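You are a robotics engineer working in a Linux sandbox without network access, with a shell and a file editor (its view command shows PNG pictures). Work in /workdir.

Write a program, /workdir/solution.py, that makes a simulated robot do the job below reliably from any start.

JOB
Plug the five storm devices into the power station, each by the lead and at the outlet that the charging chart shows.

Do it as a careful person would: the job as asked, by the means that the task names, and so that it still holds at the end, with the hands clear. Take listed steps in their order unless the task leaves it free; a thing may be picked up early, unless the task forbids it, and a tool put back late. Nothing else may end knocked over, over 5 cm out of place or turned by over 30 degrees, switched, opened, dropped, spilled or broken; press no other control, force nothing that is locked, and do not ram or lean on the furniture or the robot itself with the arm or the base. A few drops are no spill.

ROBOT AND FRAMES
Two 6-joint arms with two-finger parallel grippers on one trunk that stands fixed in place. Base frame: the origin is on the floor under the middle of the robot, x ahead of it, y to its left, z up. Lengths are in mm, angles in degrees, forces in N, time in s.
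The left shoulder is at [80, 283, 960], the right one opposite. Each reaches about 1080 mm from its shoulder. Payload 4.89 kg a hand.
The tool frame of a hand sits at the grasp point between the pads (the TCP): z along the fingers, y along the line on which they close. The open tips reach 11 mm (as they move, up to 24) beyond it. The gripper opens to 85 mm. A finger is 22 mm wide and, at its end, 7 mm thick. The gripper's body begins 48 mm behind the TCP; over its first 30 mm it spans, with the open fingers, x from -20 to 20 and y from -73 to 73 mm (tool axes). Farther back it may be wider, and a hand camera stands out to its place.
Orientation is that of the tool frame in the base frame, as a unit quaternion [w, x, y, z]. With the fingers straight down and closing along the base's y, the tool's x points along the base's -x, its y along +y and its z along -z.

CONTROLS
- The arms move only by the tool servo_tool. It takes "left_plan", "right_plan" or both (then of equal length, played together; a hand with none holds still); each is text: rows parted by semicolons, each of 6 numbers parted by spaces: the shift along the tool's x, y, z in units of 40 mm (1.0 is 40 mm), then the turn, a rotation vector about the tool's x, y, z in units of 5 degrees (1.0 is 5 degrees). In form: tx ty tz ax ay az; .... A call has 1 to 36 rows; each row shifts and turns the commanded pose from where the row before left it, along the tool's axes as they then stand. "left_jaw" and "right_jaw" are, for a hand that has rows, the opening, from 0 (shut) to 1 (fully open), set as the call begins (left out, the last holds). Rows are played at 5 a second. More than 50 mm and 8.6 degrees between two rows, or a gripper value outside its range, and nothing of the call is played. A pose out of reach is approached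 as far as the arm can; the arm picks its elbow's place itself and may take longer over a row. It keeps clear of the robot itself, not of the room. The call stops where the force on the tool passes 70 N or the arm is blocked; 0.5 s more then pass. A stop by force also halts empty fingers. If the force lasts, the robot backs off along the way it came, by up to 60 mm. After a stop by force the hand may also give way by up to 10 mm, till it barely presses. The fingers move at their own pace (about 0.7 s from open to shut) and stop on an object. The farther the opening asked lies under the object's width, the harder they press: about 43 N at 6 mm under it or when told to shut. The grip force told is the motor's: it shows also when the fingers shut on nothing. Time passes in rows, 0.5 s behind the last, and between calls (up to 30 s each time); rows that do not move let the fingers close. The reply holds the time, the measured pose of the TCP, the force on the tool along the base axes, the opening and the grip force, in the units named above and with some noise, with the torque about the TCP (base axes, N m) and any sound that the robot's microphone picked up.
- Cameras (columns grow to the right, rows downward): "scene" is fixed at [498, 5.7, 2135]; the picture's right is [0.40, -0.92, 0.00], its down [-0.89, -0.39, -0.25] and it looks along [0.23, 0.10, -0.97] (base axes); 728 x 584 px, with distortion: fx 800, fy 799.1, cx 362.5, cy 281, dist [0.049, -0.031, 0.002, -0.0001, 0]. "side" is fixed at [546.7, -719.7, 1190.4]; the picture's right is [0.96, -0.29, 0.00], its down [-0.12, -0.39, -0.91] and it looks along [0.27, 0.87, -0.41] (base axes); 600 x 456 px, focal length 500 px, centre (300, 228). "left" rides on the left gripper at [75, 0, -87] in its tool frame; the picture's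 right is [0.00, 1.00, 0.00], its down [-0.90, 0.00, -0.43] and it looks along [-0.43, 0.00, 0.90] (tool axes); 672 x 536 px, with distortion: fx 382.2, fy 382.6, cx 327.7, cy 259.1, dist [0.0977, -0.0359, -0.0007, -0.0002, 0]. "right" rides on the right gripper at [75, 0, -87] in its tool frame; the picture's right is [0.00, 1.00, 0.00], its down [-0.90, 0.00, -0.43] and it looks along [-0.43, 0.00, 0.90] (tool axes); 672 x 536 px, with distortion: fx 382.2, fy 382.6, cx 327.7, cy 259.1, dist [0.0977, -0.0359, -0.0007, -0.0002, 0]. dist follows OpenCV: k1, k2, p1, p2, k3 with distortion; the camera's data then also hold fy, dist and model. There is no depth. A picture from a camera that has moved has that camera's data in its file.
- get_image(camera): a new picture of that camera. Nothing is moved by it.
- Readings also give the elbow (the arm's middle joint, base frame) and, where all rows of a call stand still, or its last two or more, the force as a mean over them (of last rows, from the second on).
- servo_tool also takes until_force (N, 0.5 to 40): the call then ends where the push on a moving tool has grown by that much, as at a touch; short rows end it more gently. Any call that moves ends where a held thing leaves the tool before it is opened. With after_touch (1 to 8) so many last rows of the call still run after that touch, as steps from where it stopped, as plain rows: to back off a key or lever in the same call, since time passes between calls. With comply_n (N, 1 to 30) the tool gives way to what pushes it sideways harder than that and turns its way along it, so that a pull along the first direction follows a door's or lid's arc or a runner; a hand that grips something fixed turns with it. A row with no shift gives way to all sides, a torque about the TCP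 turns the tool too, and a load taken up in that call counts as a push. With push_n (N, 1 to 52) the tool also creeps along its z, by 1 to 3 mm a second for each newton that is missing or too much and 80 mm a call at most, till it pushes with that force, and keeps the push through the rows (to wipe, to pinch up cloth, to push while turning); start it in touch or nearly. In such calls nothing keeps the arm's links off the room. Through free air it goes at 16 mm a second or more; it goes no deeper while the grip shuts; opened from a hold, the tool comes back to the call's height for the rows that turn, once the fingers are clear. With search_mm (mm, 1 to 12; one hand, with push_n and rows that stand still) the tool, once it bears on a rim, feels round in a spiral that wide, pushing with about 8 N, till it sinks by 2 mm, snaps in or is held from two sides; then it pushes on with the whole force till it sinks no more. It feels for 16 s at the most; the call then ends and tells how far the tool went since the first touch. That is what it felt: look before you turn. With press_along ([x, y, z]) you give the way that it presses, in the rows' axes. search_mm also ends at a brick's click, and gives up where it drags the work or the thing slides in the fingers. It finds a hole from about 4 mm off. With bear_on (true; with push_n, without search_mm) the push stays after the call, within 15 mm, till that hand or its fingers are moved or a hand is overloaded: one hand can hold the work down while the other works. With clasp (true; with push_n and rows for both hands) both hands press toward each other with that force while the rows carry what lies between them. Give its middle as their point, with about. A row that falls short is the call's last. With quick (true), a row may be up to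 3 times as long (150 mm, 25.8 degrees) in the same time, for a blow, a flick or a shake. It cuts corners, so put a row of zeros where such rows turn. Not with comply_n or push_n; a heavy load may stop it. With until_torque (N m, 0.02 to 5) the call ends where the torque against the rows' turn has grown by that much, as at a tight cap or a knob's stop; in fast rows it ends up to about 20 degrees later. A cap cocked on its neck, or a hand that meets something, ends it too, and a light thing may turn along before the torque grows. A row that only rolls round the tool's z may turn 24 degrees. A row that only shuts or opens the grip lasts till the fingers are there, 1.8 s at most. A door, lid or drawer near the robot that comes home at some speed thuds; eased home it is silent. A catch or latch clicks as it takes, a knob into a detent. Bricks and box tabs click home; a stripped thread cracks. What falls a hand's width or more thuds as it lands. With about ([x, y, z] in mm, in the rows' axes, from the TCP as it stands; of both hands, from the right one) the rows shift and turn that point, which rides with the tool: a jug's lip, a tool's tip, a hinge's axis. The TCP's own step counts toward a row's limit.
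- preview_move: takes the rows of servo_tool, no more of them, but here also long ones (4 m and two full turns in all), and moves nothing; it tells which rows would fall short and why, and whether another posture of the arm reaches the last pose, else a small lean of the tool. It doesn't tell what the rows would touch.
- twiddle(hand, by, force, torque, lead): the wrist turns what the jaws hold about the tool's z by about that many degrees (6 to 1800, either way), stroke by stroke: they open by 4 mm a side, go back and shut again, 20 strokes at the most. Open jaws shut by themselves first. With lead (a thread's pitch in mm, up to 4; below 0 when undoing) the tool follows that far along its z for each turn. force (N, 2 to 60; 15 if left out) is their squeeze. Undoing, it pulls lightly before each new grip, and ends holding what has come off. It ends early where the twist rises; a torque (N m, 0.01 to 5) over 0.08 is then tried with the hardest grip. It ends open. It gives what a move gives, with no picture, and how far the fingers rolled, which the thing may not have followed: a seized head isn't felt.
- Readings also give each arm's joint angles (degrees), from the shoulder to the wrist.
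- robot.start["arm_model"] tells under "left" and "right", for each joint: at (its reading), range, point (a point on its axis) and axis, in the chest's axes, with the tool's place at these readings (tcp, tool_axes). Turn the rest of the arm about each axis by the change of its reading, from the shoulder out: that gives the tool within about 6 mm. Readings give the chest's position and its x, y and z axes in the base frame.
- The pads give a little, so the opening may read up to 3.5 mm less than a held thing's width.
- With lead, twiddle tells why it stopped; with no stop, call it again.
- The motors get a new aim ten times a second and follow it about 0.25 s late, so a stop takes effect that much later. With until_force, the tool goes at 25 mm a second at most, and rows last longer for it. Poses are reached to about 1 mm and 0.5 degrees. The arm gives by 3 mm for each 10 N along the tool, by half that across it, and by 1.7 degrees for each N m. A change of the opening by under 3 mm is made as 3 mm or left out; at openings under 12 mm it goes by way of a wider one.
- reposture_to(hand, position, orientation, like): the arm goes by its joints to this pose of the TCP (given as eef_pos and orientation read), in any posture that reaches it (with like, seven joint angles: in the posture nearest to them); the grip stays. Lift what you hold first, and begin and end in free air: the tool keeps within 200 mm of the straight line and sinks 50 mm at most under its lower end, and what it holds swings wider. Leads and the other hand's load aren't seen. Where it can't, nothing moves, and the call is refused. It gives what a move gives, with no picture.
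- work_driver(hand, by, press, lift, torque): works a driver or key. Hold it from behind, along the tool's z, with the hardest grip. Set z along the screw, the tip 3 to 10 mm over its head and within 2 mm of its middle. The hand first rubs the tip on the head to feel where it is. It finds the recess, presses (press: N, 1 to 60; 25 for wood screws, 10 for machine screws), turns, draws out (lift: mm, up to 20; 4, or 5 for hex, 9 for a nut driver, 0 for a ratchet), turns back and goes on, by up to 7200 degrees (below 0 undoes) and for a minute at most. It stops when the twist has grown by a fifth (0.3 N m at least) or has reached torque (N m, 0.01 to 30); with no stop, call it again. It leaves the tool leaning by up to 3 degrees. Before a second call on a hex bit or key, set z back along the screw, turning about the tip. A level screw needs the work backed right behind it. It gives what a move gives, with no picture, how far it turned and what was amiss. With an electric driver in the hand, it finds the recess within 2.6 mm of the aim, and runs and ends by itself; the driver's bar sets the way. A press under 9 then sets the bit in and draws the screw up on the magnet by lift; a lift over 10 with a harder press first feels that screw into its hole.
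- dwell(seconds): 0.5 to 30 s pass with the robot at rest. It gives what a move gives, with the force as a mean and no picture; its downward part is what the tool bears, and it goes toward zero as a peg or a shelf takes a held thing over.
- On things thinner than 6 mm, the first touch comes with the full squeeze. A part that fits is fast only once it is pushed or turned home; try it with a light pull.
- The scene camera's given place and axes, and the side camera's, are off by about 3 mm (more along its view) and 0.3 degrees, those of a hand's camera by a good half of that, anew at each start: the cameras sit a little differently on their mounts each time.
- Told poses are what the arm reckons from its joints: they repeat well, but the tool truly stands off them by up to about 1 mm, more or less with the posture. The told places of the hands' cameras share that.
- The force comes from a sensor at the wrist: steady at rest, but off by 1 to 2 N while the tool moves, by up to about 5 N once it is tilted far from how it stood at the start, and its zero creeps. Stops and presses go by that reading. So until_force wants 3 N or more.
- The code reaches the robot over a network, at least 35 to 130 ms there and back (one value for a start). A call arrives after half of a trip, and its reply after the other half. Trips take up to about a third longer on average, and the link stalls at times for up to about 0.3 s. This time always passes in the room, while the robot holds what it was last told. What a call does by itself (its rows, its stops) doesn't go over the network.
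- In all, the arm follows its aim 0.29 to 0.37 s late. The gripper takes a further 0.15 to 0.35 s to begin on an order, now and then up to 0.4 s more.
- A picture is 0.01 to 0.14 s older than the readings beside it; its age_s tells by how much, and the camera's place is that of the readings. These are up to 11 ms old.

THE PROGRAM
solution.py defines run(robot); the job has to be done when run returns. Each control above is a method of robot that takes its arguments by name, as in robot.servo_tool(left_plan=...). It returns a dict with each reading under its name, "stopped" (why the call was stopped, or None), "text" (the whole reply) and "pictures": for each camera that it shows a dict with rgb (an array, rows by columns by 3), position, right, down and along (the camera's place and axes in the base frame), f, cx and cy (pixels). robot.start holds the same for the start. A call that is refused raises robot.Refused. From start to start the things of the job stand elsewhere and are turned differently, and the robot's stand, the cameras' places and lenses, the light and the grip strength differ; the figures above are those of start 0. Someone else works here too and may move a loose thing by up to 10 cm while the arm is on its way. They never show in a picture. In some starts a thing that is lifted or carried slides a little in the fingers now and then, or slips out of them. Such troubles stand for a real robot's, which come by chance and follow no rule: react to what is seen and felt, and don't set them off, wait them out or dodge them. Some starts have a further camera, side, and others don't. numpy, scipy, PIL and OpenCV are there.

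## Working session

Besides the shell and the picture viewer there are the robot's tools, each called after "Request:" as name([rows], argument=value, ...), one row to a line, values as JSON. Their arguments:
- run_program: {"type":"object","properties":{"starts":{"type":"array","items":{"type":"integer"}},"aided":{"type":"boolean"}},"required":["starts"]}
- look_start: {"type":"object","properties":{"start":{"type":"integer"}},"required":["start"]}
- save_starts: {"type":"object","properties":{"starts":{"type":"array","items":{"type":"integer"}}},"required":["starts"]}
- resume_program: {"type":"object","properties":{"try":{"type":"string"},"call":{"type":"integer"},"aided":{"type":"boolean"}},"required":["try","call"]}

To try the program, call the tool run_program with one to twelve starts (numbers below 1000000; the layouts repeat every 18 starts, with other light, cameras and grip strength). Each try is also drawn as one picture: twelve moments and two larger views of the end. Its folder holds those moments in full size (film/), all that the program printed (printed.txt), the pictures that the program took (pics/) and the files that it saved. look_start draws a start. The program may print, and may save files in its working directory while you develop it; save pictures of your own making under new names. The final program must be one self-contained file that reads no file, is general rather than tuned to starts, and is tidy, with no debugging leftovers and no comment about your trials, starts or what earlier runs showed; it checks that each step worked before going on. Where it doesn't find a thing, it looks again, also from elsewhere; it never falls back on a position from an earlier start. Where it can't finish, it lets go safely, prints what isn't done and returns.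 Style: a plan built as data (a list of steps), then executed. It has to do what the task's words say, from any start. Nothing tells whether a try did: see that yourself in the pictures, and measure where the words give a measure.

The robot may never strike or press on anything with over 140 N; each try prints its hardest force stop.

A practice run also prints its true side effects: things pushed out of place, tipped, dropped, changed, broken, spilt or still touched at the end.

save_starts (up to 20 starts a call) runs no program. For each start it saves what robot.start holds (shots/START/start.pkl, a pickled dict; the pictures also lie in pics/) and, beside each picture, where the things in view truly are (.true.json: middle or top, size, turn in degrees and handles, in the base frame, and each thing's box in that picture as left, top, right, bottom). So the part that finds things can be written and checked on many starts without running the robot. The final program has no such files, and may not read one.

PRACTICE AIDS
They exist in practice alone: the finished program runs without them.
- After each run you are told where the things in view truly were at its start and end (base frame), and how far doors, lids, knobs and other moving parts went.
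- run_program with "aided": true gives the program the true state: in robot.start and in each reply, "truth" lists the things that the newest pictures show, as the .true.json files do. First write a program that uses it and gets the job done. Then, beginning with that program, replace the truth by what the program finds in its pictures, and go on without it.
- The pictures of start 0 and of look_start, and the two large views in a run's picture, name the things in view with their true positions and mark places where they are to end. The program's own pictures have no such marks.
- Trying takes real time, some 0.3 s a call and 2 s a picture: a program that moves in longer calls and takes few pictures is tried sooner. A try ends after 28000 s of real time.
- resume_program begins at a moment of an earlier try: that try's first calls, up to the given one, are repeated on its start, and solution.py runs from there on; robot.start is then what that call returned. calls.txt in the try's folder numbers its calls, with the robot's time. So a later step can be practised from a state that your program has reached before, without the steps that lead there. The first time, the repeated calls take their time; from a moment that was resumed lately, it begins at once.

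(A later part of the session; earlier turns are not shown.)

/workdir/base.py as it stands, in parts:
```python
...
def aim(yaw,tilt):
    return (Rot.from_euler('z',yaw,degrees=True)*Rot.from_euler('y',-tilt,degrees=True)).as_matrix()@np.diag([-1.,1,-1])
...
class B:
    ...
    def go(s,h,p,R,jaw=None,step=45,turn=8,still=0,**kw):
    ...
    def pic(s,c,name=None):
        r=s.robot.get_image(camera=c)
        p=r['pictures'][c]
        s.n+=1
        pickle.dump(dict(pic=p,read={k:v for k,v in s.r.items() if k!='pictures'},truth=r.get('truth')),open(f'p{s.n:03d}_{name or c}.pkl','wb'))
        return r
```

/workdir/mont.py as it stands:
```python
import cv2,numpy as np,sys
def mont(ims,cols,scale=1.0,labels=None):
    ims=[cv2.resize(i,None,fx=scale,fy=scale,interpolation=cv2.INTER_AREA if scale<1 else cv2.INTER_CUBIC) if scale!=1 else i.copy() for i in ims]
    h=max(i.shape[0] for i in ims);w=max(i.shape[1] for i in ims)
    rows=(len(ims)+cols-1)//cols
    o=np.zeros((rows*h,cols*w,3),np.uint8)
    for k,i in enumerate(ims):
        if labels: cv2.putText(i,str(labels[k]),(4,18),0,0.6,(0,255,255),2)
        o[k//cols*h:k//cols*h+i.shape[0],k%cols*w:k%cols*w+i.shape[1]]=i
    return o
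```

Request:
run_program(starts=[0], aided=true)

```text
start 0: the program ran to its end; ended at 19 s after 22 calls; force stops 0; side effects: none; picture: runs/003_start0/film.png
truly, at the start (base frame, mm): red lead middle [758.0, 177.0, 742.0]; red wide plug middle [772.0, -64.0, 745.0], turned -176.0 degrees; red narrow plug middle [745.0, 417.0, 745.0], turned 3.0 degrees; blue lead middle [826.0, 84.0, 742.0]; blue wide plug middle [825.0, 355.0, 745.0], turned 0.0 degrees; blue narrow plug middle [828.0, -187.0, 745.0], turned -180.0 degrees; green lead middle [717.0, 54.0, 742.0]; green wide plug middle [701.0, 355.0, 745.0], turned 3.0 degrees; green narrow plug middle [731.0, -246.0, 745.0], turned -177.0 degrees; white lead middle [715.0, 154.0, 743.0]; white round plug middle [771.0, -136.0, 746.0], turned -169.0 degrees; white round plug middle [666.0, 446.0, 746.0], turned 6.0 degrees; orange lead middle [655.0, -34.0, 742.0]; orange round plug middle [656.0, 188.0, 746.0], turned 0.0 degrees; orange round plug middle [656.0, -256.0, 746.0], turned 180.0 degrees; weather radio middle [878.0, 286.0, 810.0], turned -94.0 degrees
truly, at the end (base frame, mm): red lead middle [758.0, 177.0, 742.0]; red wide plug middle [772.0, -64.0, 745.0], turned -176.0 degrees; red narrow plug middle [745.0, 417.0, 745.0], turned 3.0 degrees; blue lead middle [826.0, 84.0, 742.0]; blue wide plug middle [825.0, 355.0, 745.0], turned 0.0 degrees; blue narrow plug middle [828.0, -187.0, 745.0], turned -180.0 degrees; green lead middle [717.0, 54.0, 742.0]; green wide plug middle [701.0, 355.0, 745.0], turned 3.0 degrees; green narrow plug middle [731.0, -246.0, 745.0], turned -177.0 degrees; white lead middle [715.0, 154.0, 743.0]; white round plug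 middle [771.0, -136.0, 746.0], turned -169.0 degrees; orange lead middle [655.0, -34.0, 742.0]; orange round plug middle [656.0, 188.0, 746.0], turned 0.0 degrees; orange round plug middle [656.0, -256.0, 746.0], turned 180.0 degrees; walkie-talkie middle [897.0, -277.0, 823.0], turned -99.0 degrees; searchlight middle [909.0, -196.0, 794.0], turned -93.0 degrees
.0, 745.0], [702.0, 333.0, 745.0], [702.0, 333.0, 745.0], [730.0, -226.0, 745.0]], 'top_z': 745.0}, {'name': 'green wide plug', 'centre': [701.0, 355.0, 745.0], 'size': [18.0, 11.0, 47.0], 'yaw': 3.0, 'tilt': 90, 'foot_top_z': [740.0, 751.0]}, {'name': 'green narrow plug', 'centre': [731.0, -246.0, 745.0], 'size': [14.0, 10.0, 44.0], 'yaw': -177.0, 'tilt': 90, 'foot_top_z': [740.0, 750.0]}, {'name': 'white lead', 'centre': [715.0, 154.0, 743.0], 'corners': [[767.0, -115.0, 746.0], [669.0, 424.0, 746.0], [669.0, 424.0, 746.0], [767.0, -115.0, 746.0]], 'top_z': 746.0}, {'name': 'white round plug', 'centre': [771.0, -136.0, 746.0], 'size': [12.0, 12.0, 48.0], 'yaw': -169.0, 'tilt': 90, 'foot_top_z': [740.0, 752.0]}, {'name': 'white round plug', 'centre': [666.0, 446.0, 746.0], 'size': [12.0, 12.0, 48.0], 'yaw': 6.0, 'tilt': 90, 'foot_top_z': [740.0, 752.0]}, {'name': 'orange lead', 'centre': [655.0, -34.0, 742.0], 'corners': [[656.0, -234.0, 746.0], [656.0, 166.0, 746.0], [656.0, 166.0, 746.0], [656.0, -234.0, 746.0]], 'top_z': 746.0}, {'name': 'orange round plug', 'centre': [656.0, 188.0, 746.0], 'size': [12.0, 12.0, 48.0], 'yaw': 0.0, 'tilt': 90, 'foot_top_z': [740.0, 752.0]}, {'name': 'orange round plug', 'centre': [656.0, -256.0, 746.0], 'size': [12.0, 12.0, 48.0], 'yaw': 180.0, 'tilt': 90, 'foot_top_z': [740.0, 752.0]}, {'name': 'weather radio', 'centre': [878.0, 286.0, 810.0], 'size': [120.0, 50.0, 140.0], 'yaw':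 -94.0, 'tilt': 0, 'foot_top_z': [740.0, 880.0]}]
go left [790 380 810] err [ 0.2 -0.6 -0.1] [-0.25  0.08  0.07] t 3.5 F [0.6, 0.0, 0.4] open 85.3 None [] 1.2
go left [790 260 810] err [-0.2  0.2 -0.5] [ 0.29 -0.28 -0.3 ] t 5.0 F [1.0, 0.3, -0.1] open 85.3 None [] 0.9
go left [790 140 810] err [ 0.2  0.2 -0.3] [-0.06  0.19  0.34] t 6.6 F [0.7, -0.1, 0.1] open 85.3 None [] 1.2
go left [790  60 810] err [-0.6  0.1  0.2] [-0.11 -0.04 -0.02] t 8.8 F [0.7, 0.0, 0.2] open 17.2 None [] 1.4
go left [ 650  300 1000] err [ 0.6 -0.3  0.7] [ 0.13 -0.04 -0.09] t 11.5 F [0.7, -0.5, -0.3] open 85.3 None [] 2.1
go right [ 700 -200  950] err [-0.6 -1.  -0.6] [ 0.02  0.08 -0.11] t 13.5 F [-0.3, -1.4, 2.5] open 85.3 None [] 1.6
go right [790   0 810] err [-0.5  0.5  0. ] [-0.11 -0.04 -0.02] t 15.8 F [-0.3, -1.5, 2.1] open 85.3 None [] 1.8
go right [ 790 -150  810] err [0.6 0.4 0.3] [ 0.13 -0.04 -0.09] t 17.5 F [-0.2, -1.0, 1.9] open 85.3 None [] 1.4
go right [ 790 -250  810] err [-0.2 -0.3 -0.3] [ 0.11 -0.04  0.02] t 19.0 F [-0.1, -0.5, 2.4] open 85.3 None [] 1.1
```

```bash
cd /workdir; ls -R runs/003_start0; cat runs/003_start0/calls.txt | cut -c1-200; cut -c1-300 runs/003_start0/printed.txt | head -50; python -c "
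import pickle,glob
T={}
for f in glob.glob('runs/003_start0/*.pkl'):
    d=pickle.load(open(f,'rb'))
    for t in d['truth'] or []:
        if 'lead' not in t['name'] and 'plug' not in t['name']: T[t['name']]=t
for t in T.values(): print(t)
"
```

```text
runs/003_start0:
calls.txt
film
film.png
p001_left.pkl
p002_left.pkl
p003_left.pkl
p004_left.pkl
p005_scene.pkl
p006_side.pkl
p007_left.pkl
p008_right.pkl
p009_right.pkl
p010_right.pkl
p011_right.pkl
p012_side.pkl
pics
printed.txt
solution.py

runs/003_start0/film:
00_0s.png
01_0s.png
02_5s.png
03_5s.png
04_7s.png
05_7s.png
06_14s.png
07_14s.png
08_19s.png
09_19s.png
10_19s.png
11_19s.png

runs/003_start0/pics:
000_left.json
000_left.png
000_right.json
000_right.png
000_scene.json
000_scene.png
000_side.json
000_side.png
002_left.json
002_left.png
004_left.json
004_left.png
007_left.json
007_left.png
009_left.json
009_left.png
010_scene.json
010_scene.png
011_side.json
011_side.png
013_left.json
013_left.png
017_right.json
017_right.png
019_right.json
019_right.png
021_right.json
021_right.png
024_right.json
024_right.png
025_side.json
025_side.png
1 1.6 s servo_tool
2 1.7 s get_image
3 3.5 s servo_tool
4 3.6 s get_image
5 5.0 s servo_tool
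6 5.2 s get_image
7 6.6 s servo_tool
8 6.7 s get_image
9 6.8 s get_image
10 7.0 s get_image
11 8.8 s servo_tool
12 8.9 s get_image
13 11.5 s servo_tool
14 13.5 s servo_tool
15 13.6 s get_image
16 15.8 s servo_tool
17 15.9 s get_image
18 17.5 s servo_tool
19 17.6 s get_image
20 19.0 s servo_tool
21 19.1 s get_image
22 19.3 s get_image
[{'name': 'red lead', 'centre': [758.0, 177.0, 742.0], 'corners': [[770.0, -43.0, 745.0], [746.0, 396.0, 745.0], [746.0, 396.0, 745.0], [770.0, -43.0, 745.0]], 'top_z': 745.0}, {'name': 'red wide plug', 'centre': [772.0, -64.0, 745.0], 'size': [18.0, 11.0, 47.0], 'yaw': -176.0, 'tilt': 90, 'foot_top
go left [700 250 950] err [0.  0.1 0. ] [-0.02  0.08  0.11] t 1.6 F [0.6, 0.1, 0.2] open 85.3 None [] 1.1
t: 1.6
left_eef_pos: [700.0, 250.1, 950.0]
left_orientation: [0.173, -0.001, 0.985, 0.0]
left_wrist_force: [0.6, 0.1, 0.2]
left_torque: [-0.03, 0.09, -0.02]
left_opening: 85.3
left_grasp_force: 0.0
left_joint angles: [3.7, 20.0, 0.0, 103.3, 143.3, 91.3, 3.6]
left_elbow: [205.0, 403.9, 1359.1]
right_eef_pos: [525.2, -196.1, 1110.9]
right_orientation: [0.001, 0.001, 1.0, 0.0]
right_wrist_force: [0.1, -0.1, 0.0]
right_torque: [0.0, 0.01, -0.01]
right_opening: 85.3
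right_grasp_force: 0.1
right_joint angles: [10.7, 1.0, 0.0, 93.7, 94.8, 90.0, 10.7]
right_elbow: [66.1, -412.0, 1384.9]
left joints allow a turn about the tool's z of: [170.0, -170.0]
chest position: [0.1, -0.1, 960.1]
chest axes: [[1.0, -0.0001, 0.0], [0.0001, 1.0, 0.0001], [0.0, -0.0001, 1.0]]
taken
['stopped', 'text', 'taken', 'truth', 'pictures']
[{'name': 'red lead', 'centre': [758.0, 177.0, 742.0], 'corners': [[770.0, -43.0, 745.0], [746.0, 396.0, 745.0], [746.0, 396.0, 745.0], [770.0, -43.0, 745.0]], 'top_z': 745.0}, {'name': 'red wide plug', 'centre': [772.0, -64.0, 745.0], 'size': [18.0, 11.0, 47.0], 'yaw': -176.0, 'tilt': 90, 'foot_top
go left [790 380 810] err [ 0.2 -0.6 -0.1] [-0.25  0.08  0.07] t 3.5 F [0.6, 0.0, 0.4] open 85.3 None [] 1.2
go left [790 260 810] err [-0.2  0.2 -0.5] [ 0.29 -0.28 -0.3 ] t 5.0 F [1.0, 0.3, -0.1] open 85.3 None [] 0.9
go left [790 140 810] err [ 0.2  0.2 -0.3] [-0.06  0.19  0.34] t 6.6 F [0.7, -0.1, 0.1] open 85.3 None [] 1.2
go left [790  60 810] err [-0.6  0.1  0.2] [-0.11 -0.04 -0.02] t 8.8 F [0.7, 0.0, 0.2] open 17.2 None [] 1.4
go left [ 650  300 1000] err [ 0.6 -0.3  0.7] [ 0.13 -0.04 -0.09] t 11.5 F [0.7, -0.5, -0.3] open 85.3 None [] 2.1
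go right [ 700 -200  950] err [-0.6 -1.  -0.6] [ 0.02  0.08 -0.11] t 13.5 F [-0.3, -1.4, 2.5] open 85.3 None [] 1.6
go right [790   0 810] err [-0.5  0.5  0. ] [-0.11 -0.04 -0.02] t 15.8 F [-0.3, -1.5, 2.1] open 85.3 None [] 1.8
go right [ 790 -150  810] err [0.6 0.4 0.3] [ 0.13 -0.04 -0.09] t 17.5 F [-0.2, -1.0, 1.9] open 85.3 None [] 1.4
go right [ 790 -250  810] err [-0.2 -0.3 -0.3] [ 0.11 -0.04  0.02] t 19.0 F [-0.1, -0.5, 2.4] open 85.3 None [] 1.1
{'name': 'searchlight', 'centre': [909.0, -196.0, 794.0], 'size': [58.0, 100.0, 107.0], 'yaw': -93.0, 'tilt': 0, 'foot_top_z': [740.0, 847.0]}
{'name': 'power station', 'centre': [930.0, 80.0, 782.0], 'size': [246.0, 121.0, 84.0], 'yaw': -90.0, 'tilt': 0, 'foot_top_z': [740.0, 824.0]}
{'name': 'walkie-talkie', 'centre': [897.0, -277.0, 823.0], 'size': [58.0, 80.0, 165.0], 'yaw': -99.0, 'tilt': 0, 'foot_top_z': [740.0, 905.0]}
{'name': 'power bank', 'centre': [919.0, -113.0, 758.0], 'size': [56.0, 105.0, 36.0], 'yaw': -92.0, 'tilt': 0, 'foot_top_z': [740.0, 776.0]}
{'name': 'weather radio', 'centre': [878.0, 286.0, 810.0], 'size': [120.0, 50.0, 140.0], 'yaw': -94.0, 'tilt': 0, 'foot_top_z': [740.0, 880.0]}
```

```bash
cd /workdir; python -c "
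from mont import *
import glob
f=sorted(glob.glob('runs/003_start0/pics/*.png'))
f=[x for x in f if '000' not in x.split('/')[-1] and ('left' in x or 'right' in x)]
cv2.imwrite('v/a.png',mont([cv2.imread(x)[::-1,::-1].copy() for x in f],3,1.0,[x.split('/')[-1] for x in f]))
"
```

```text
(no output)
```

View /workdir/v/a.png

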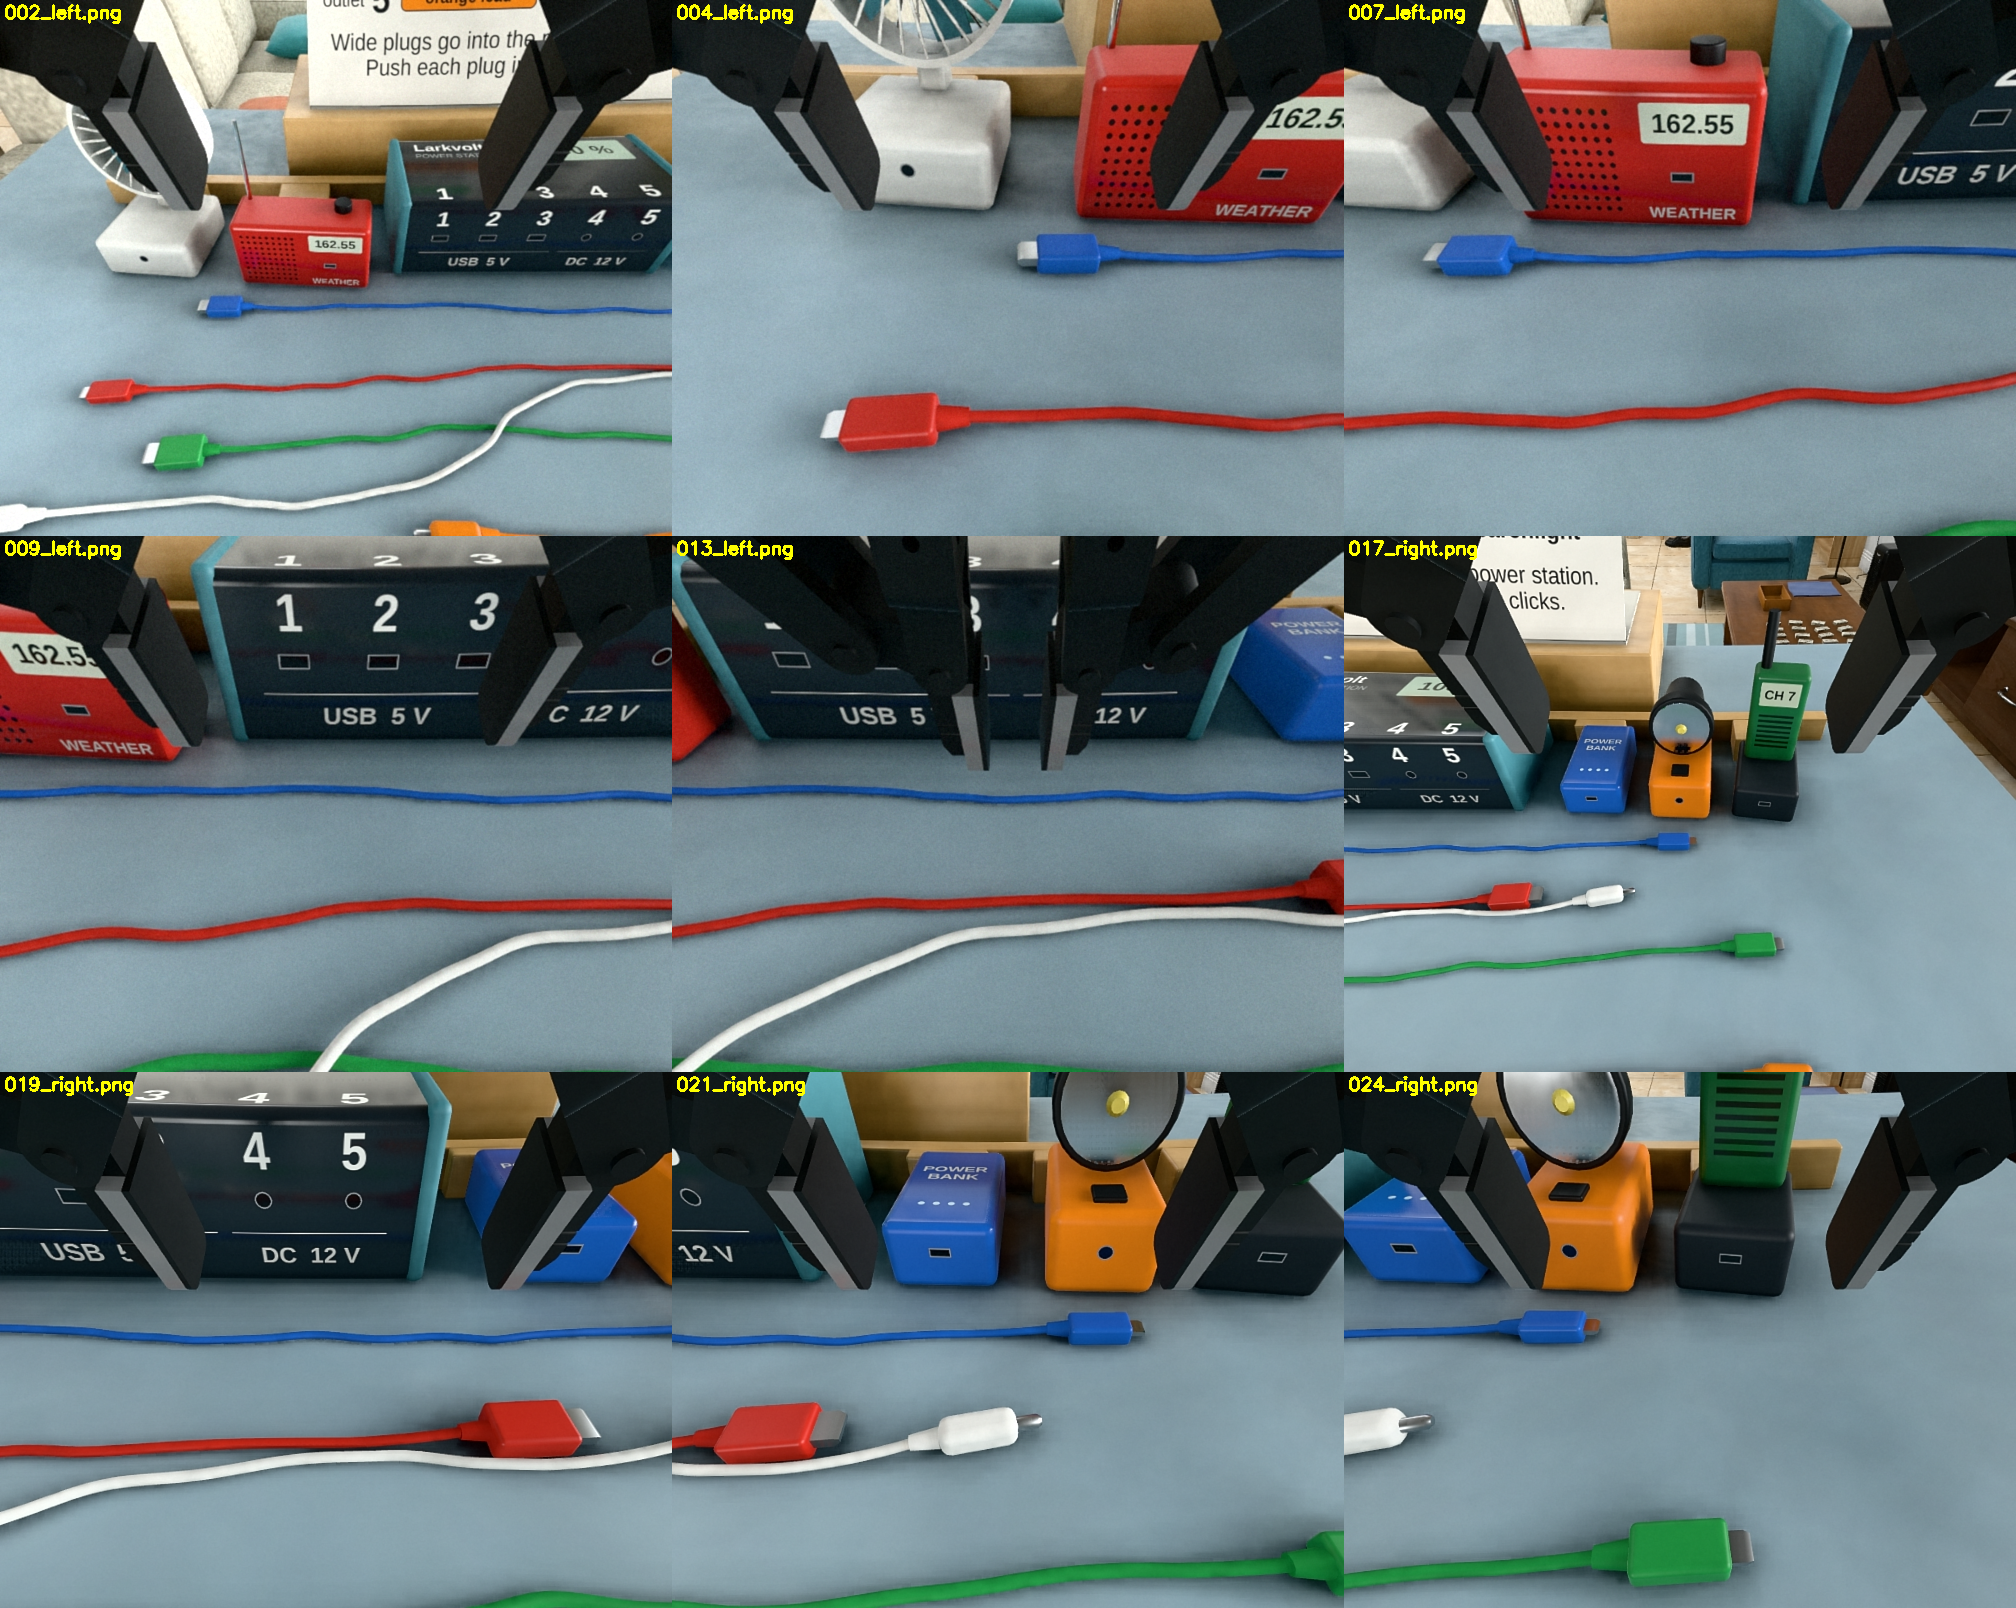

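View /workdir/runs/003_start0/film.png

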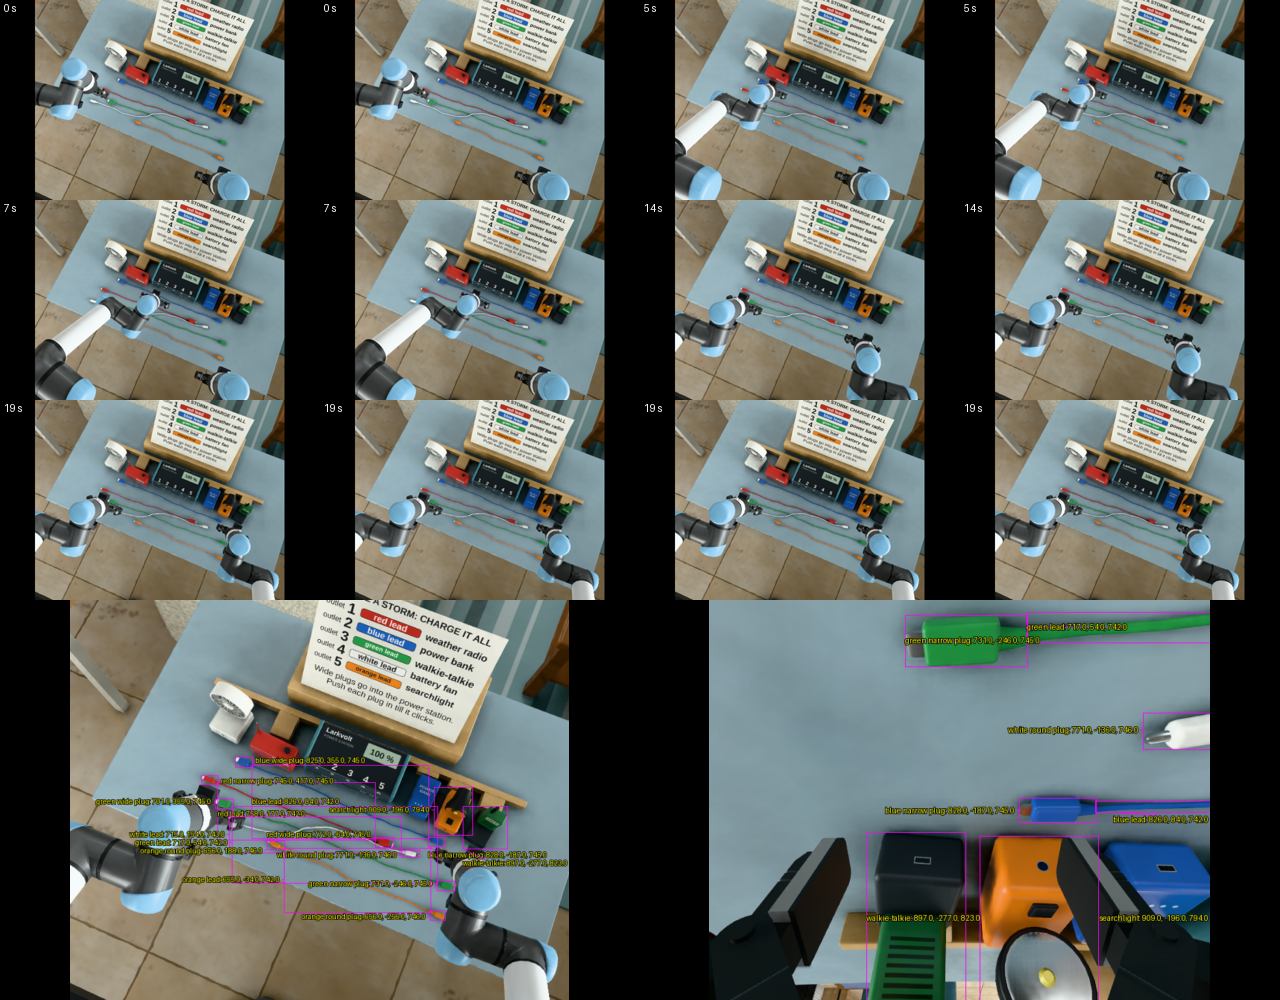

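```bash
cd /workdir; cat > geo.py <<'E'
import numpy as np, cv2, pickle, glob, json
def project(p,P):
    P=np.asarray(P,float); d=P-np.asarray(p['position'])
    z=d@np.asarray(p['along']); x=d@np.asarray(p['right'])/z; y=d@np.asarray(p['down'])/z
    k1,k2,p1,p2,k3=p.get('dist',[0]*5); r=x*x+y*y; g=1+r*(k1+r*(k2+r*k3))
    return np.stack([p['cx']+p['f']*(x*g+2*p1*x*y+p2*(r+2*x*x)),p['cy']+p.get('fy',p['f'])*(y*g+p1*(r+2*y*y)+2*p2*x*y)],-1)
def ray(p,uv):
    uv=np.asarray(uv,float); xd=(uv[...,0]-p['cx'])/p['f']; yd=(uv[...,1]-p['cy'])/p.get('fy',p['f'])
    k1,k2,p1,p2,k3=p.get('dist',[0]*5); x,y=xd,yd
    for _ in range(8):
        r=x*x+y*y; g=1+r*(k1+r*(k2+r*k3))
        x,y=(xd-2*p1*x*y-p2*(r+2*x*x))/g,(yd-p1*(r+2*y*y)-2*p2*x*y)/g
    d=x[...,None]*np.asarray(p['right'])+y[...,None]*np.asarray(p['down'])+np.asarray(p['along'])
    return d/np.linalg.norm(d,axis=-1,keepdims=True)
def rect(p,o,u,v,w,h,s):
    a,b=np.meshgrid(np.arange(int(w*s))/s,np.arange(int(h*s))/s)
    P=np.asarray(o)+a[...,None]*np.asarray(u)+b[...,None]*np.asarray(v)
    m=project(p,P).astype(np.float32)
    return cv2.remap(p['rgb'],m[...,0],m[...,1],cv2.INTER_CUBIC)
def tri(ps,uvs):
    A=np.zeros((3,3));b=np.zeros(3)
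    for p,uv in zip(ps,uvs):
        d=ray(p,uv);M=np.eye(3)-np.outer(d,d);A+=M;b+=M@np.asarray(p['position'])
    X=np.linalg.solve(A,b)
    return X,[np.round(project(p,X)-uv,2) for p,uv in zip(ps,uvs)]
def load(f): return pickle.load(open(f,'rb'))
def loadpng(f):
    p=json.load(open(f[:-4]+'.json')); p={k:(np.array(v) if isinstance(v,list) else v) for k,v in p.items()}
    p['rgb']=np.ascontiguousarray(cv2.imread(f)[...,::-1]); return p
def grid(im,s,x0,y0,step=10,flipy=False):
    im=np.ascontiguousarray(im[...,::-1]); h,w=im.shape[:2]
    for a in range(int(np.ceil(x0/step))*step,int(x0+w/s),step):
        cv2.line(im,(int((a-x0)*s),0),(int((a-x0)*s),h),(0,200,200),1); cv2.putText(im,str(a),(int((a-x0)*s)+2,12),0,0.4,(0,255,255))
    for b in range(int(np.ceil(y0/step))*step,int(y0+h/s),step):
        cv2.line(im,(0,int((b-y0)*s)),(w,int((b-y0)*s)),(0,200,200),1); cv2.putText(im,str(-b if flipy else b),(2,int((b-y0)*s)-2),0,0.4,(0,255,255))
    return im
E
python -c "
from geo import *; from mont import mont
P={int(f.split('/p')[-1][:3]):load(f)['pic'] for f in glob.glob('runs/003_start0/*.pkl')}
ims=[]
def face(k,c,yaw,depth,w,h=100):
    a=np.radians(yaw+90); n=np.array([np.cos(a),np.sin(a),0]); u=np.array([np.sin(a),-np.cos(a),0])
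    o=np.array([c[0],c[1],740.])-n*depth/2-u*w/2+[0,0,h-10]
    ims.append(grid(rect(P[k],o,u,[0,0,-1],w,h,5),5,-w/2,-(h-10),flipy=True))
face(4,(930,80),-90,121,280);face(9,(930,80),-90,121,280)
cv2.imwrite('v/a.png',mont(ims,1));ims=[]
face(3,(878,286),-94,50,130);face(10,(919,-113),-92,105,130);face(10,(909,-196),-93,100,130);face(11,(897,-277),-99,80,130)
cv2.imwrite('v/b.png',mont(ims,2))
"
```

```text
(no output)
```

View /workdir/v/a.png

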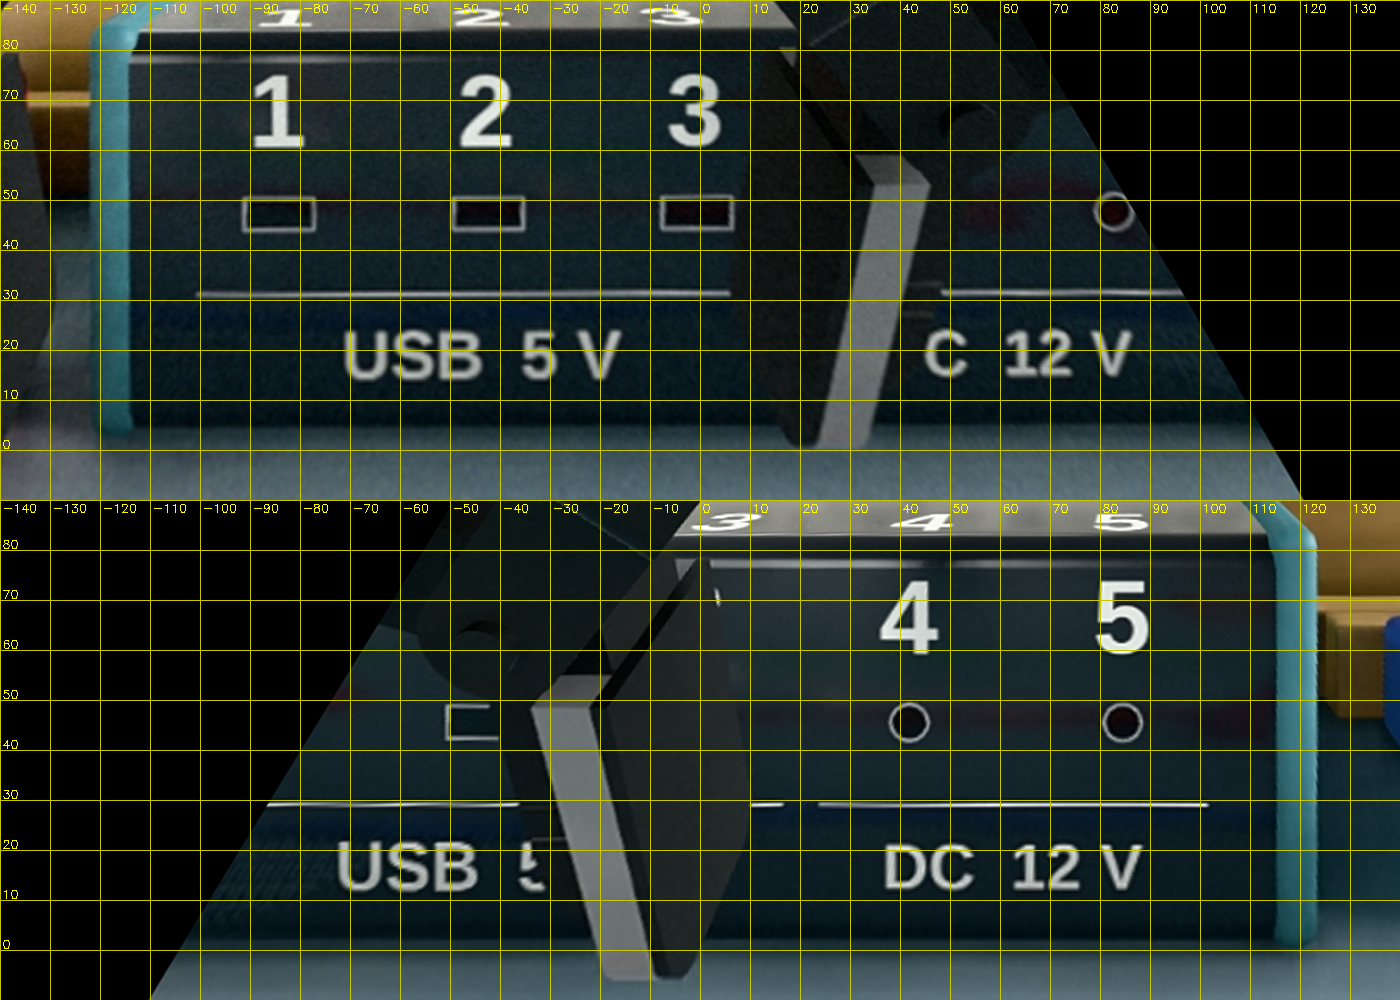

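View /workdir/v/b.png

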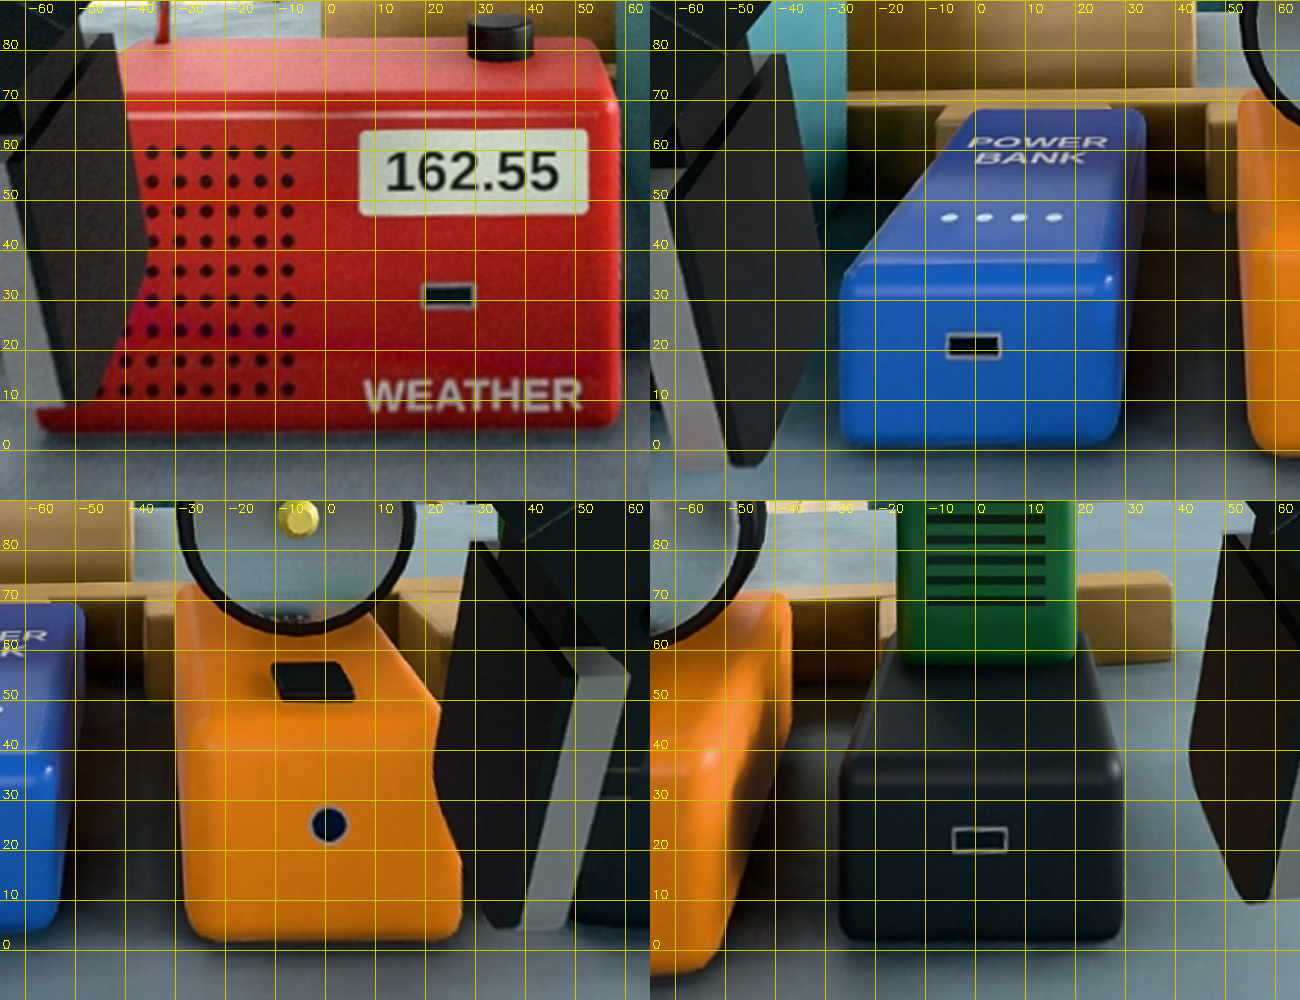

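```bash
cd /workdir; cat base.py > solution.py; cat >> solution.py <<'E'
def find(r,name,k=0):
    return [t for t in r['truth'] if t['name']==name][k]
def run(robot):
    b=B(robot)
    # views of plugs from straight above
    for h,c,yaw in (('left',(745,417),93),('left',(701,355),93),('left',(666,446),96)):
        R=aim(yaw,-25); a=np.radians(yaw); d=np.array([np.cos(a),np.sin(a),0])
        cam=np.r_[c,745+150]; p=cam-R@[75,0,-87]
        b.go(h,p+[0,0,0],R); b.pic(h,'top')
    TILT=15
    h='left'; yaw=93; a=np.radians(yaw); d=np.array([np.cos(a),np.sin(a),0]); R=aim(yaw,TILT)
    c=np.array([745,417,740.])-d*2
    tipc=c+[0,0,1.5+11*np.sin(np.radians(TILT))]
    g=tipc-R[:,2]*24
    b.go(h,g+[0,0,40],R,jaw=0.35); b.pic(h,'pre')
    b.go(h,g,R,step=15); b.pic(h,'down')
    b.go(h,g,R,jaw=0,still=4); print(b.r['text']); b.pic(h,'shut')
    b.go(h,g+[0,0,60],R,step=20); b.pic(h,'lift')
    R=aim(-4,TILT); n=np.array([np.cos(np.radians(-4)),np.sin(np.radians(-4)),0]); u=np.array([n[1],-n[0],0])
    S=np.array([878,286,769.])-n*25+u*25
    off=g[2]-745
    tcp=S-n*(24+24*np.sin(np.radians(TILT)))+[0,0,off]
    b.go(h,tcp-n*30+[0,0,30],R,step=30,turn=6); b.pic(h,'near'); b.pic('scene'); b.pic('side')
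    b.go(h,tcp-n*6,R,step=20); b.pic(h,'front')
    b.go(h,tcp+n*12,R,step=1,until_force=5); print(b.r['text']); b.pic(h,'touch'); b.pic('side')
E
```

```text
(no output)
```

Request:
run_program(starts=[0], aided=true)

```text
start 0: the program ran to its end; ended at 22 s after 23 calls; force stops 0; side effects: storm lead radio b is still touched; picture: runs/004_start0/film.png
truly, at the start (base frame, mm): red lead middle [758.0, 177.0, 742.0]; red wide plug middle [772.0, -64.0, 745.0], turned -176.0 degrees; red narrow plug middle [745.0, 417.0, 745.0], turned 3.0 degrees; blue lead middle [826.0, 84.0, 742.0]; blue wide plug middle [825.0, 355.0, 745.0], turned 0.0 degrees; blue narrow plug middle [828.0, -187.0, 745.0], turned -180.0 degrees; green lead middle [717.0, 54.0, 742.0]; green wide plug middle [701.0, 355.0, 745.0], turned 3.0 degrees; green narrow plug middle [731.0, -246.0, 745.0], turned -177.0 degrees; white lead middle [715.0, 154.0, 743.0]; white round plug middle [771.0, -136.0, 746.0], turned -169.0 degrees; white round plug middle [666.0, 446.0, 746.0], turned 6.0 degrees; orange lead middle [655.0, -34.0, 742.0]; orange round plug middle [656.0, 188.0, 746.0], turned 0.0 degrees; orange round plug middle [656.0, -256.0, 746.0], turned 180.0 degrees; weather radio middle [878.0, 286.0, 810.0], turned -94.0 degrees
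truly, at the end (base frame, mm): red lead middle [736.0, 156.0, 747.0]; red wide plug middle [773.0, -58.0, 745.0], turned -179.0 degrees; red narrow plug middle [828.0, 265.0, 769.0], turned -94.0 degrees; blue lead middle [826.0, 84.0, 742.0]; blue wide plug middle [825.0, 355.0, 745.0], turned 0.0 degrees; blue narrow plug middle [828.0, -187.0, 745.0], turned -180.0 degrees; green lead middle [716.0, 54.0, 742.0]; green wide plug middle [701.0, 355.0, 745.0], turned 3.0 degrees; green narrow plug middle [731.0, -246.0, 745.0], turned -177.0 degrees; white lead middle [713.0, 154.0, 743.0]; white round plug middle [771.0, -137.0, 746.0], turned -170.0 degrees; white round plug middle [666.0, 446.0, 746.0], turned 5.0 degrees; orange lead middle [655.0, -34.0, 742.0]; orange round plug middle [656.0, 188.0, 746.0], turned 0.0 degrees; orange round plug middle [656.0, -256.0, 746.0], turned 180.0 degrees; weather radio middle [878.0, 286.0, 810.0], turned -94.0 degrees
left [745.4 408.8 767.5] err [-0.53  0.4   0.37] [-0.05  0.12 -0.21] t 11.8 F [0.5, -0.3, 0.2] open 14.0 None [] 2.2
t: 11.8
left_eef_pos: [744.9, 409.2, 767.9]
left_orientation: [-0.089, 0.718, -0.684, -0.095]
left_wrist_force: [0.5, -0.3, 0.2]
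left_mean force: [0.76, -0.21, 0.09]
left_torque: [0.06, 0.09, 0.03]
left_opening: 14.0
left_grasp_force: 43.0
left_joint angles: [-5.1, 43.5, 0.0, 89.5, 133.5, 105.0, 87.6]
left_elbow: [352.1, 439.1, 1268.1]
right_eef_pos: [525.4, -195.8, 1110.9]
right_orientation: [0.001, 0.001, 1.0, 0.0]
right_wrist_force: [-0.2, -0.3, 0.2]
right_mean force: [-0.2, -0.33, 0.18]
right_torque: [0.03, -0.04, 0.01]
right_opening: 85.3
right_grasp_force: 0.0
right_joint angles: [10.7, 1.0, 0.0, 93.7, 94.8, 90.0, 10.7]
right_elbow: [66.1, -412.0, 1384.9]
left joints allow a turn about the tool's z of: [260.0, -80.0]
chest position: [0.1, 0.0, 960.1]
chest axes: [[1.0, 0.0, 0.0], [0.0, 1.0, 0.0], [0.0, 0.0, 1.0]]
go left [745.4 408.8 827.5] err [ 0.07 -0.4  -1.13] [0.03 0.14 0.29] t 13.3 F [0.7, -0.2, -1.1] open 14.0 None [] 3.3
go left [791.3 267.  821.5] err [ 0.25  0.6  -0.03] [ 0.08 -0.06 -0.15] t 17.6 F [0.3, 0.0, 0.0] open 14.0 None [] 11.0
go left [815.2 265.3 791.5] err [-0.39 -0.93  0.27] [ 0.08 -0.06 -0.15] t 19.2 F [0.4, 0.2, 0.0] open 14.0 None [] 3.3
go left [833.1 264.1 791.5] err [-12.85   1.32   0.47] [ 0.08 -0.06 -0.15] t 21.5 F [0.4, -0.4, -0.1] open 14.0 stopped in row 8 (left hand): the force on the tool changed by as much as was asked; the commanded pose now lies on the row's line, as far along as the tool got [] 5.0
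t: 21.5
left_eef_pos: [820.3, 265.4, 792.0]
left_orientation: [0.131, 0.036, 0.991, -0.004]
left_wrist_force: [0.4, -0.4, -0.1]
left_torque: [0.01, 0.0, -0.06]
left_opening: 14.0
left_grasp_force: 42.9
left_joint angles: [1.3, 46.1, 0.0, 84.5, 145.7, 89.3, -2.7]
left_elbow: [366.2, 406.0, 1254.8]
right_eef_pos: [525.4, -195.8, 1110.9]
right_orientation: [0.001, 0.001, 1.0, 0.0]
right_wrist_force: [-0.1, -0.2, 0.0]
right_torque: [0.02, -0.01, 0.01]
right_opening: 85.3
right_grasp_force: 0.2
right_joint angles: [10.7, 1.0, 0.0, 93.7, 94.7, 90.0, 10.7]
right_elbow: [66.1, -412.0, 1384.9]
left joints allow a turn about the tool's z of: [170.0, -170.0]
chest position: [0.1, 0.0, 960.1]
chest axes: [[1.0, 0.0, 0.0], [0.0, 1.0, 0.0], [0.0, 0.0, 1.0]]
stopped in row 8 (left hand): the force on the tool changed by as much as was asked; the commanded pose now lies on the row's line, as far along as the tool got
```

```bash
cd /workdir; cat > show.py <<'E'
import sys,glob
from geo import *; from mont import mont
def show(run,pat='',cols=3,scale=1.0,out='v/a.png',sel=None):
    f=[x for x in sorted(glob.glob(f'runs/{run}*/p*.pkl')) if pat in x]
    if sel: f=[x for x in f if int(x.split('/p')[-1][:3]) in sel]
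    ims=[]
    for x in f:
        p=load(x)['pic']; im=p['rgb'][...,::-1]
        if im.shape[1]==672: im=im[::-1,::-1]
        ims.append(np.ascontiguousarray(im))
    cv2.imwrite(out,mont(ims,cols,scale,[x.split('/')[-1][:-4] for x in f]))
if __name__=='__main__':
    show(sys.argv[1],cols=int(sys.argv[2]),scale=float(sys.argv[3]),sel=[int(a) for a in sys.argv[4:]] or None)
E
python show.py 004 4 0.7; grep ^go runs/004*/printed.txt | cut -c1-170
```

```text
go left [743.4 448.2 784.5] err [-0.17  0.04 -0.35] [-0.09  0.04 -0.19] t 3.2 F [-0.7, 0.3, 1.5] open 85.3 None [] 2.5
go left [699.4 386.2 784.5] err [0.73 0.14 0.45] [ 0.17 -0.1   0.26] t 4.5 F [-0.2, 0.6, 0.9] open 85.3 None [] 1.0
go left [662.7 477.  784.5] err [-0.64  0.17 -0.75] [-0.19 -0.24 -0.3 ] t 6.1 F [-0.7, 0.2, 0.5] open 85.3 None [] 1.2
go left [745.4 408.8 807.5] err [ 1.17 -0.3  -0.33] [0.12 0.05 0.36] t 8.2 F [0.7, -0.4, -0.3] open 29.9 None [] 1.6
go left [745.4 408.8 767.5] err [-0.53  0.4   0.47] [-0.05  0.12 -0.21] t 9.8 F [0.9, -0.3, 0.1] open 29.9 None [] 1.1
go left [745.4 408.8 767.5] err [-0.53  0.4   0.37] [-0.05  0.12 -0.21] t 11.8 F [0.5, -0.3, 0.2] open 14.0 None [] 2.2
go left [745.4 408.8 827.5] err [ 0.07 -0.4  -1.13] [0.03 0.14 0.29] t 13.3 F [0.7, -0.2, -1.1] open 14.0 None [] 3.3
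go left [791.3 267.  821.5] err [ 0.25  0.6  -0.03] [ 0.08 -0.06 -0.15] t 17.6 F [0.3, 0.0, 0.0] open 14.0 None [] 11.0
go left [815.2 265.3 791.5] err [-0.39 -0.93  0.27] [ 0.08 -0.06 -0.15] t 19.2 F [0.4, 0.2, 0.0] open 14.0 None [] 3.3
go left [833.1 264.1 791.5] err [-12.85   1.32   0.47] [ 0.08 -0.06 -0.15] t 21.5 F [0.4, -0.4, -0.1] open 14.0 stopped in row 8 (left hand): the force on the tool change
```

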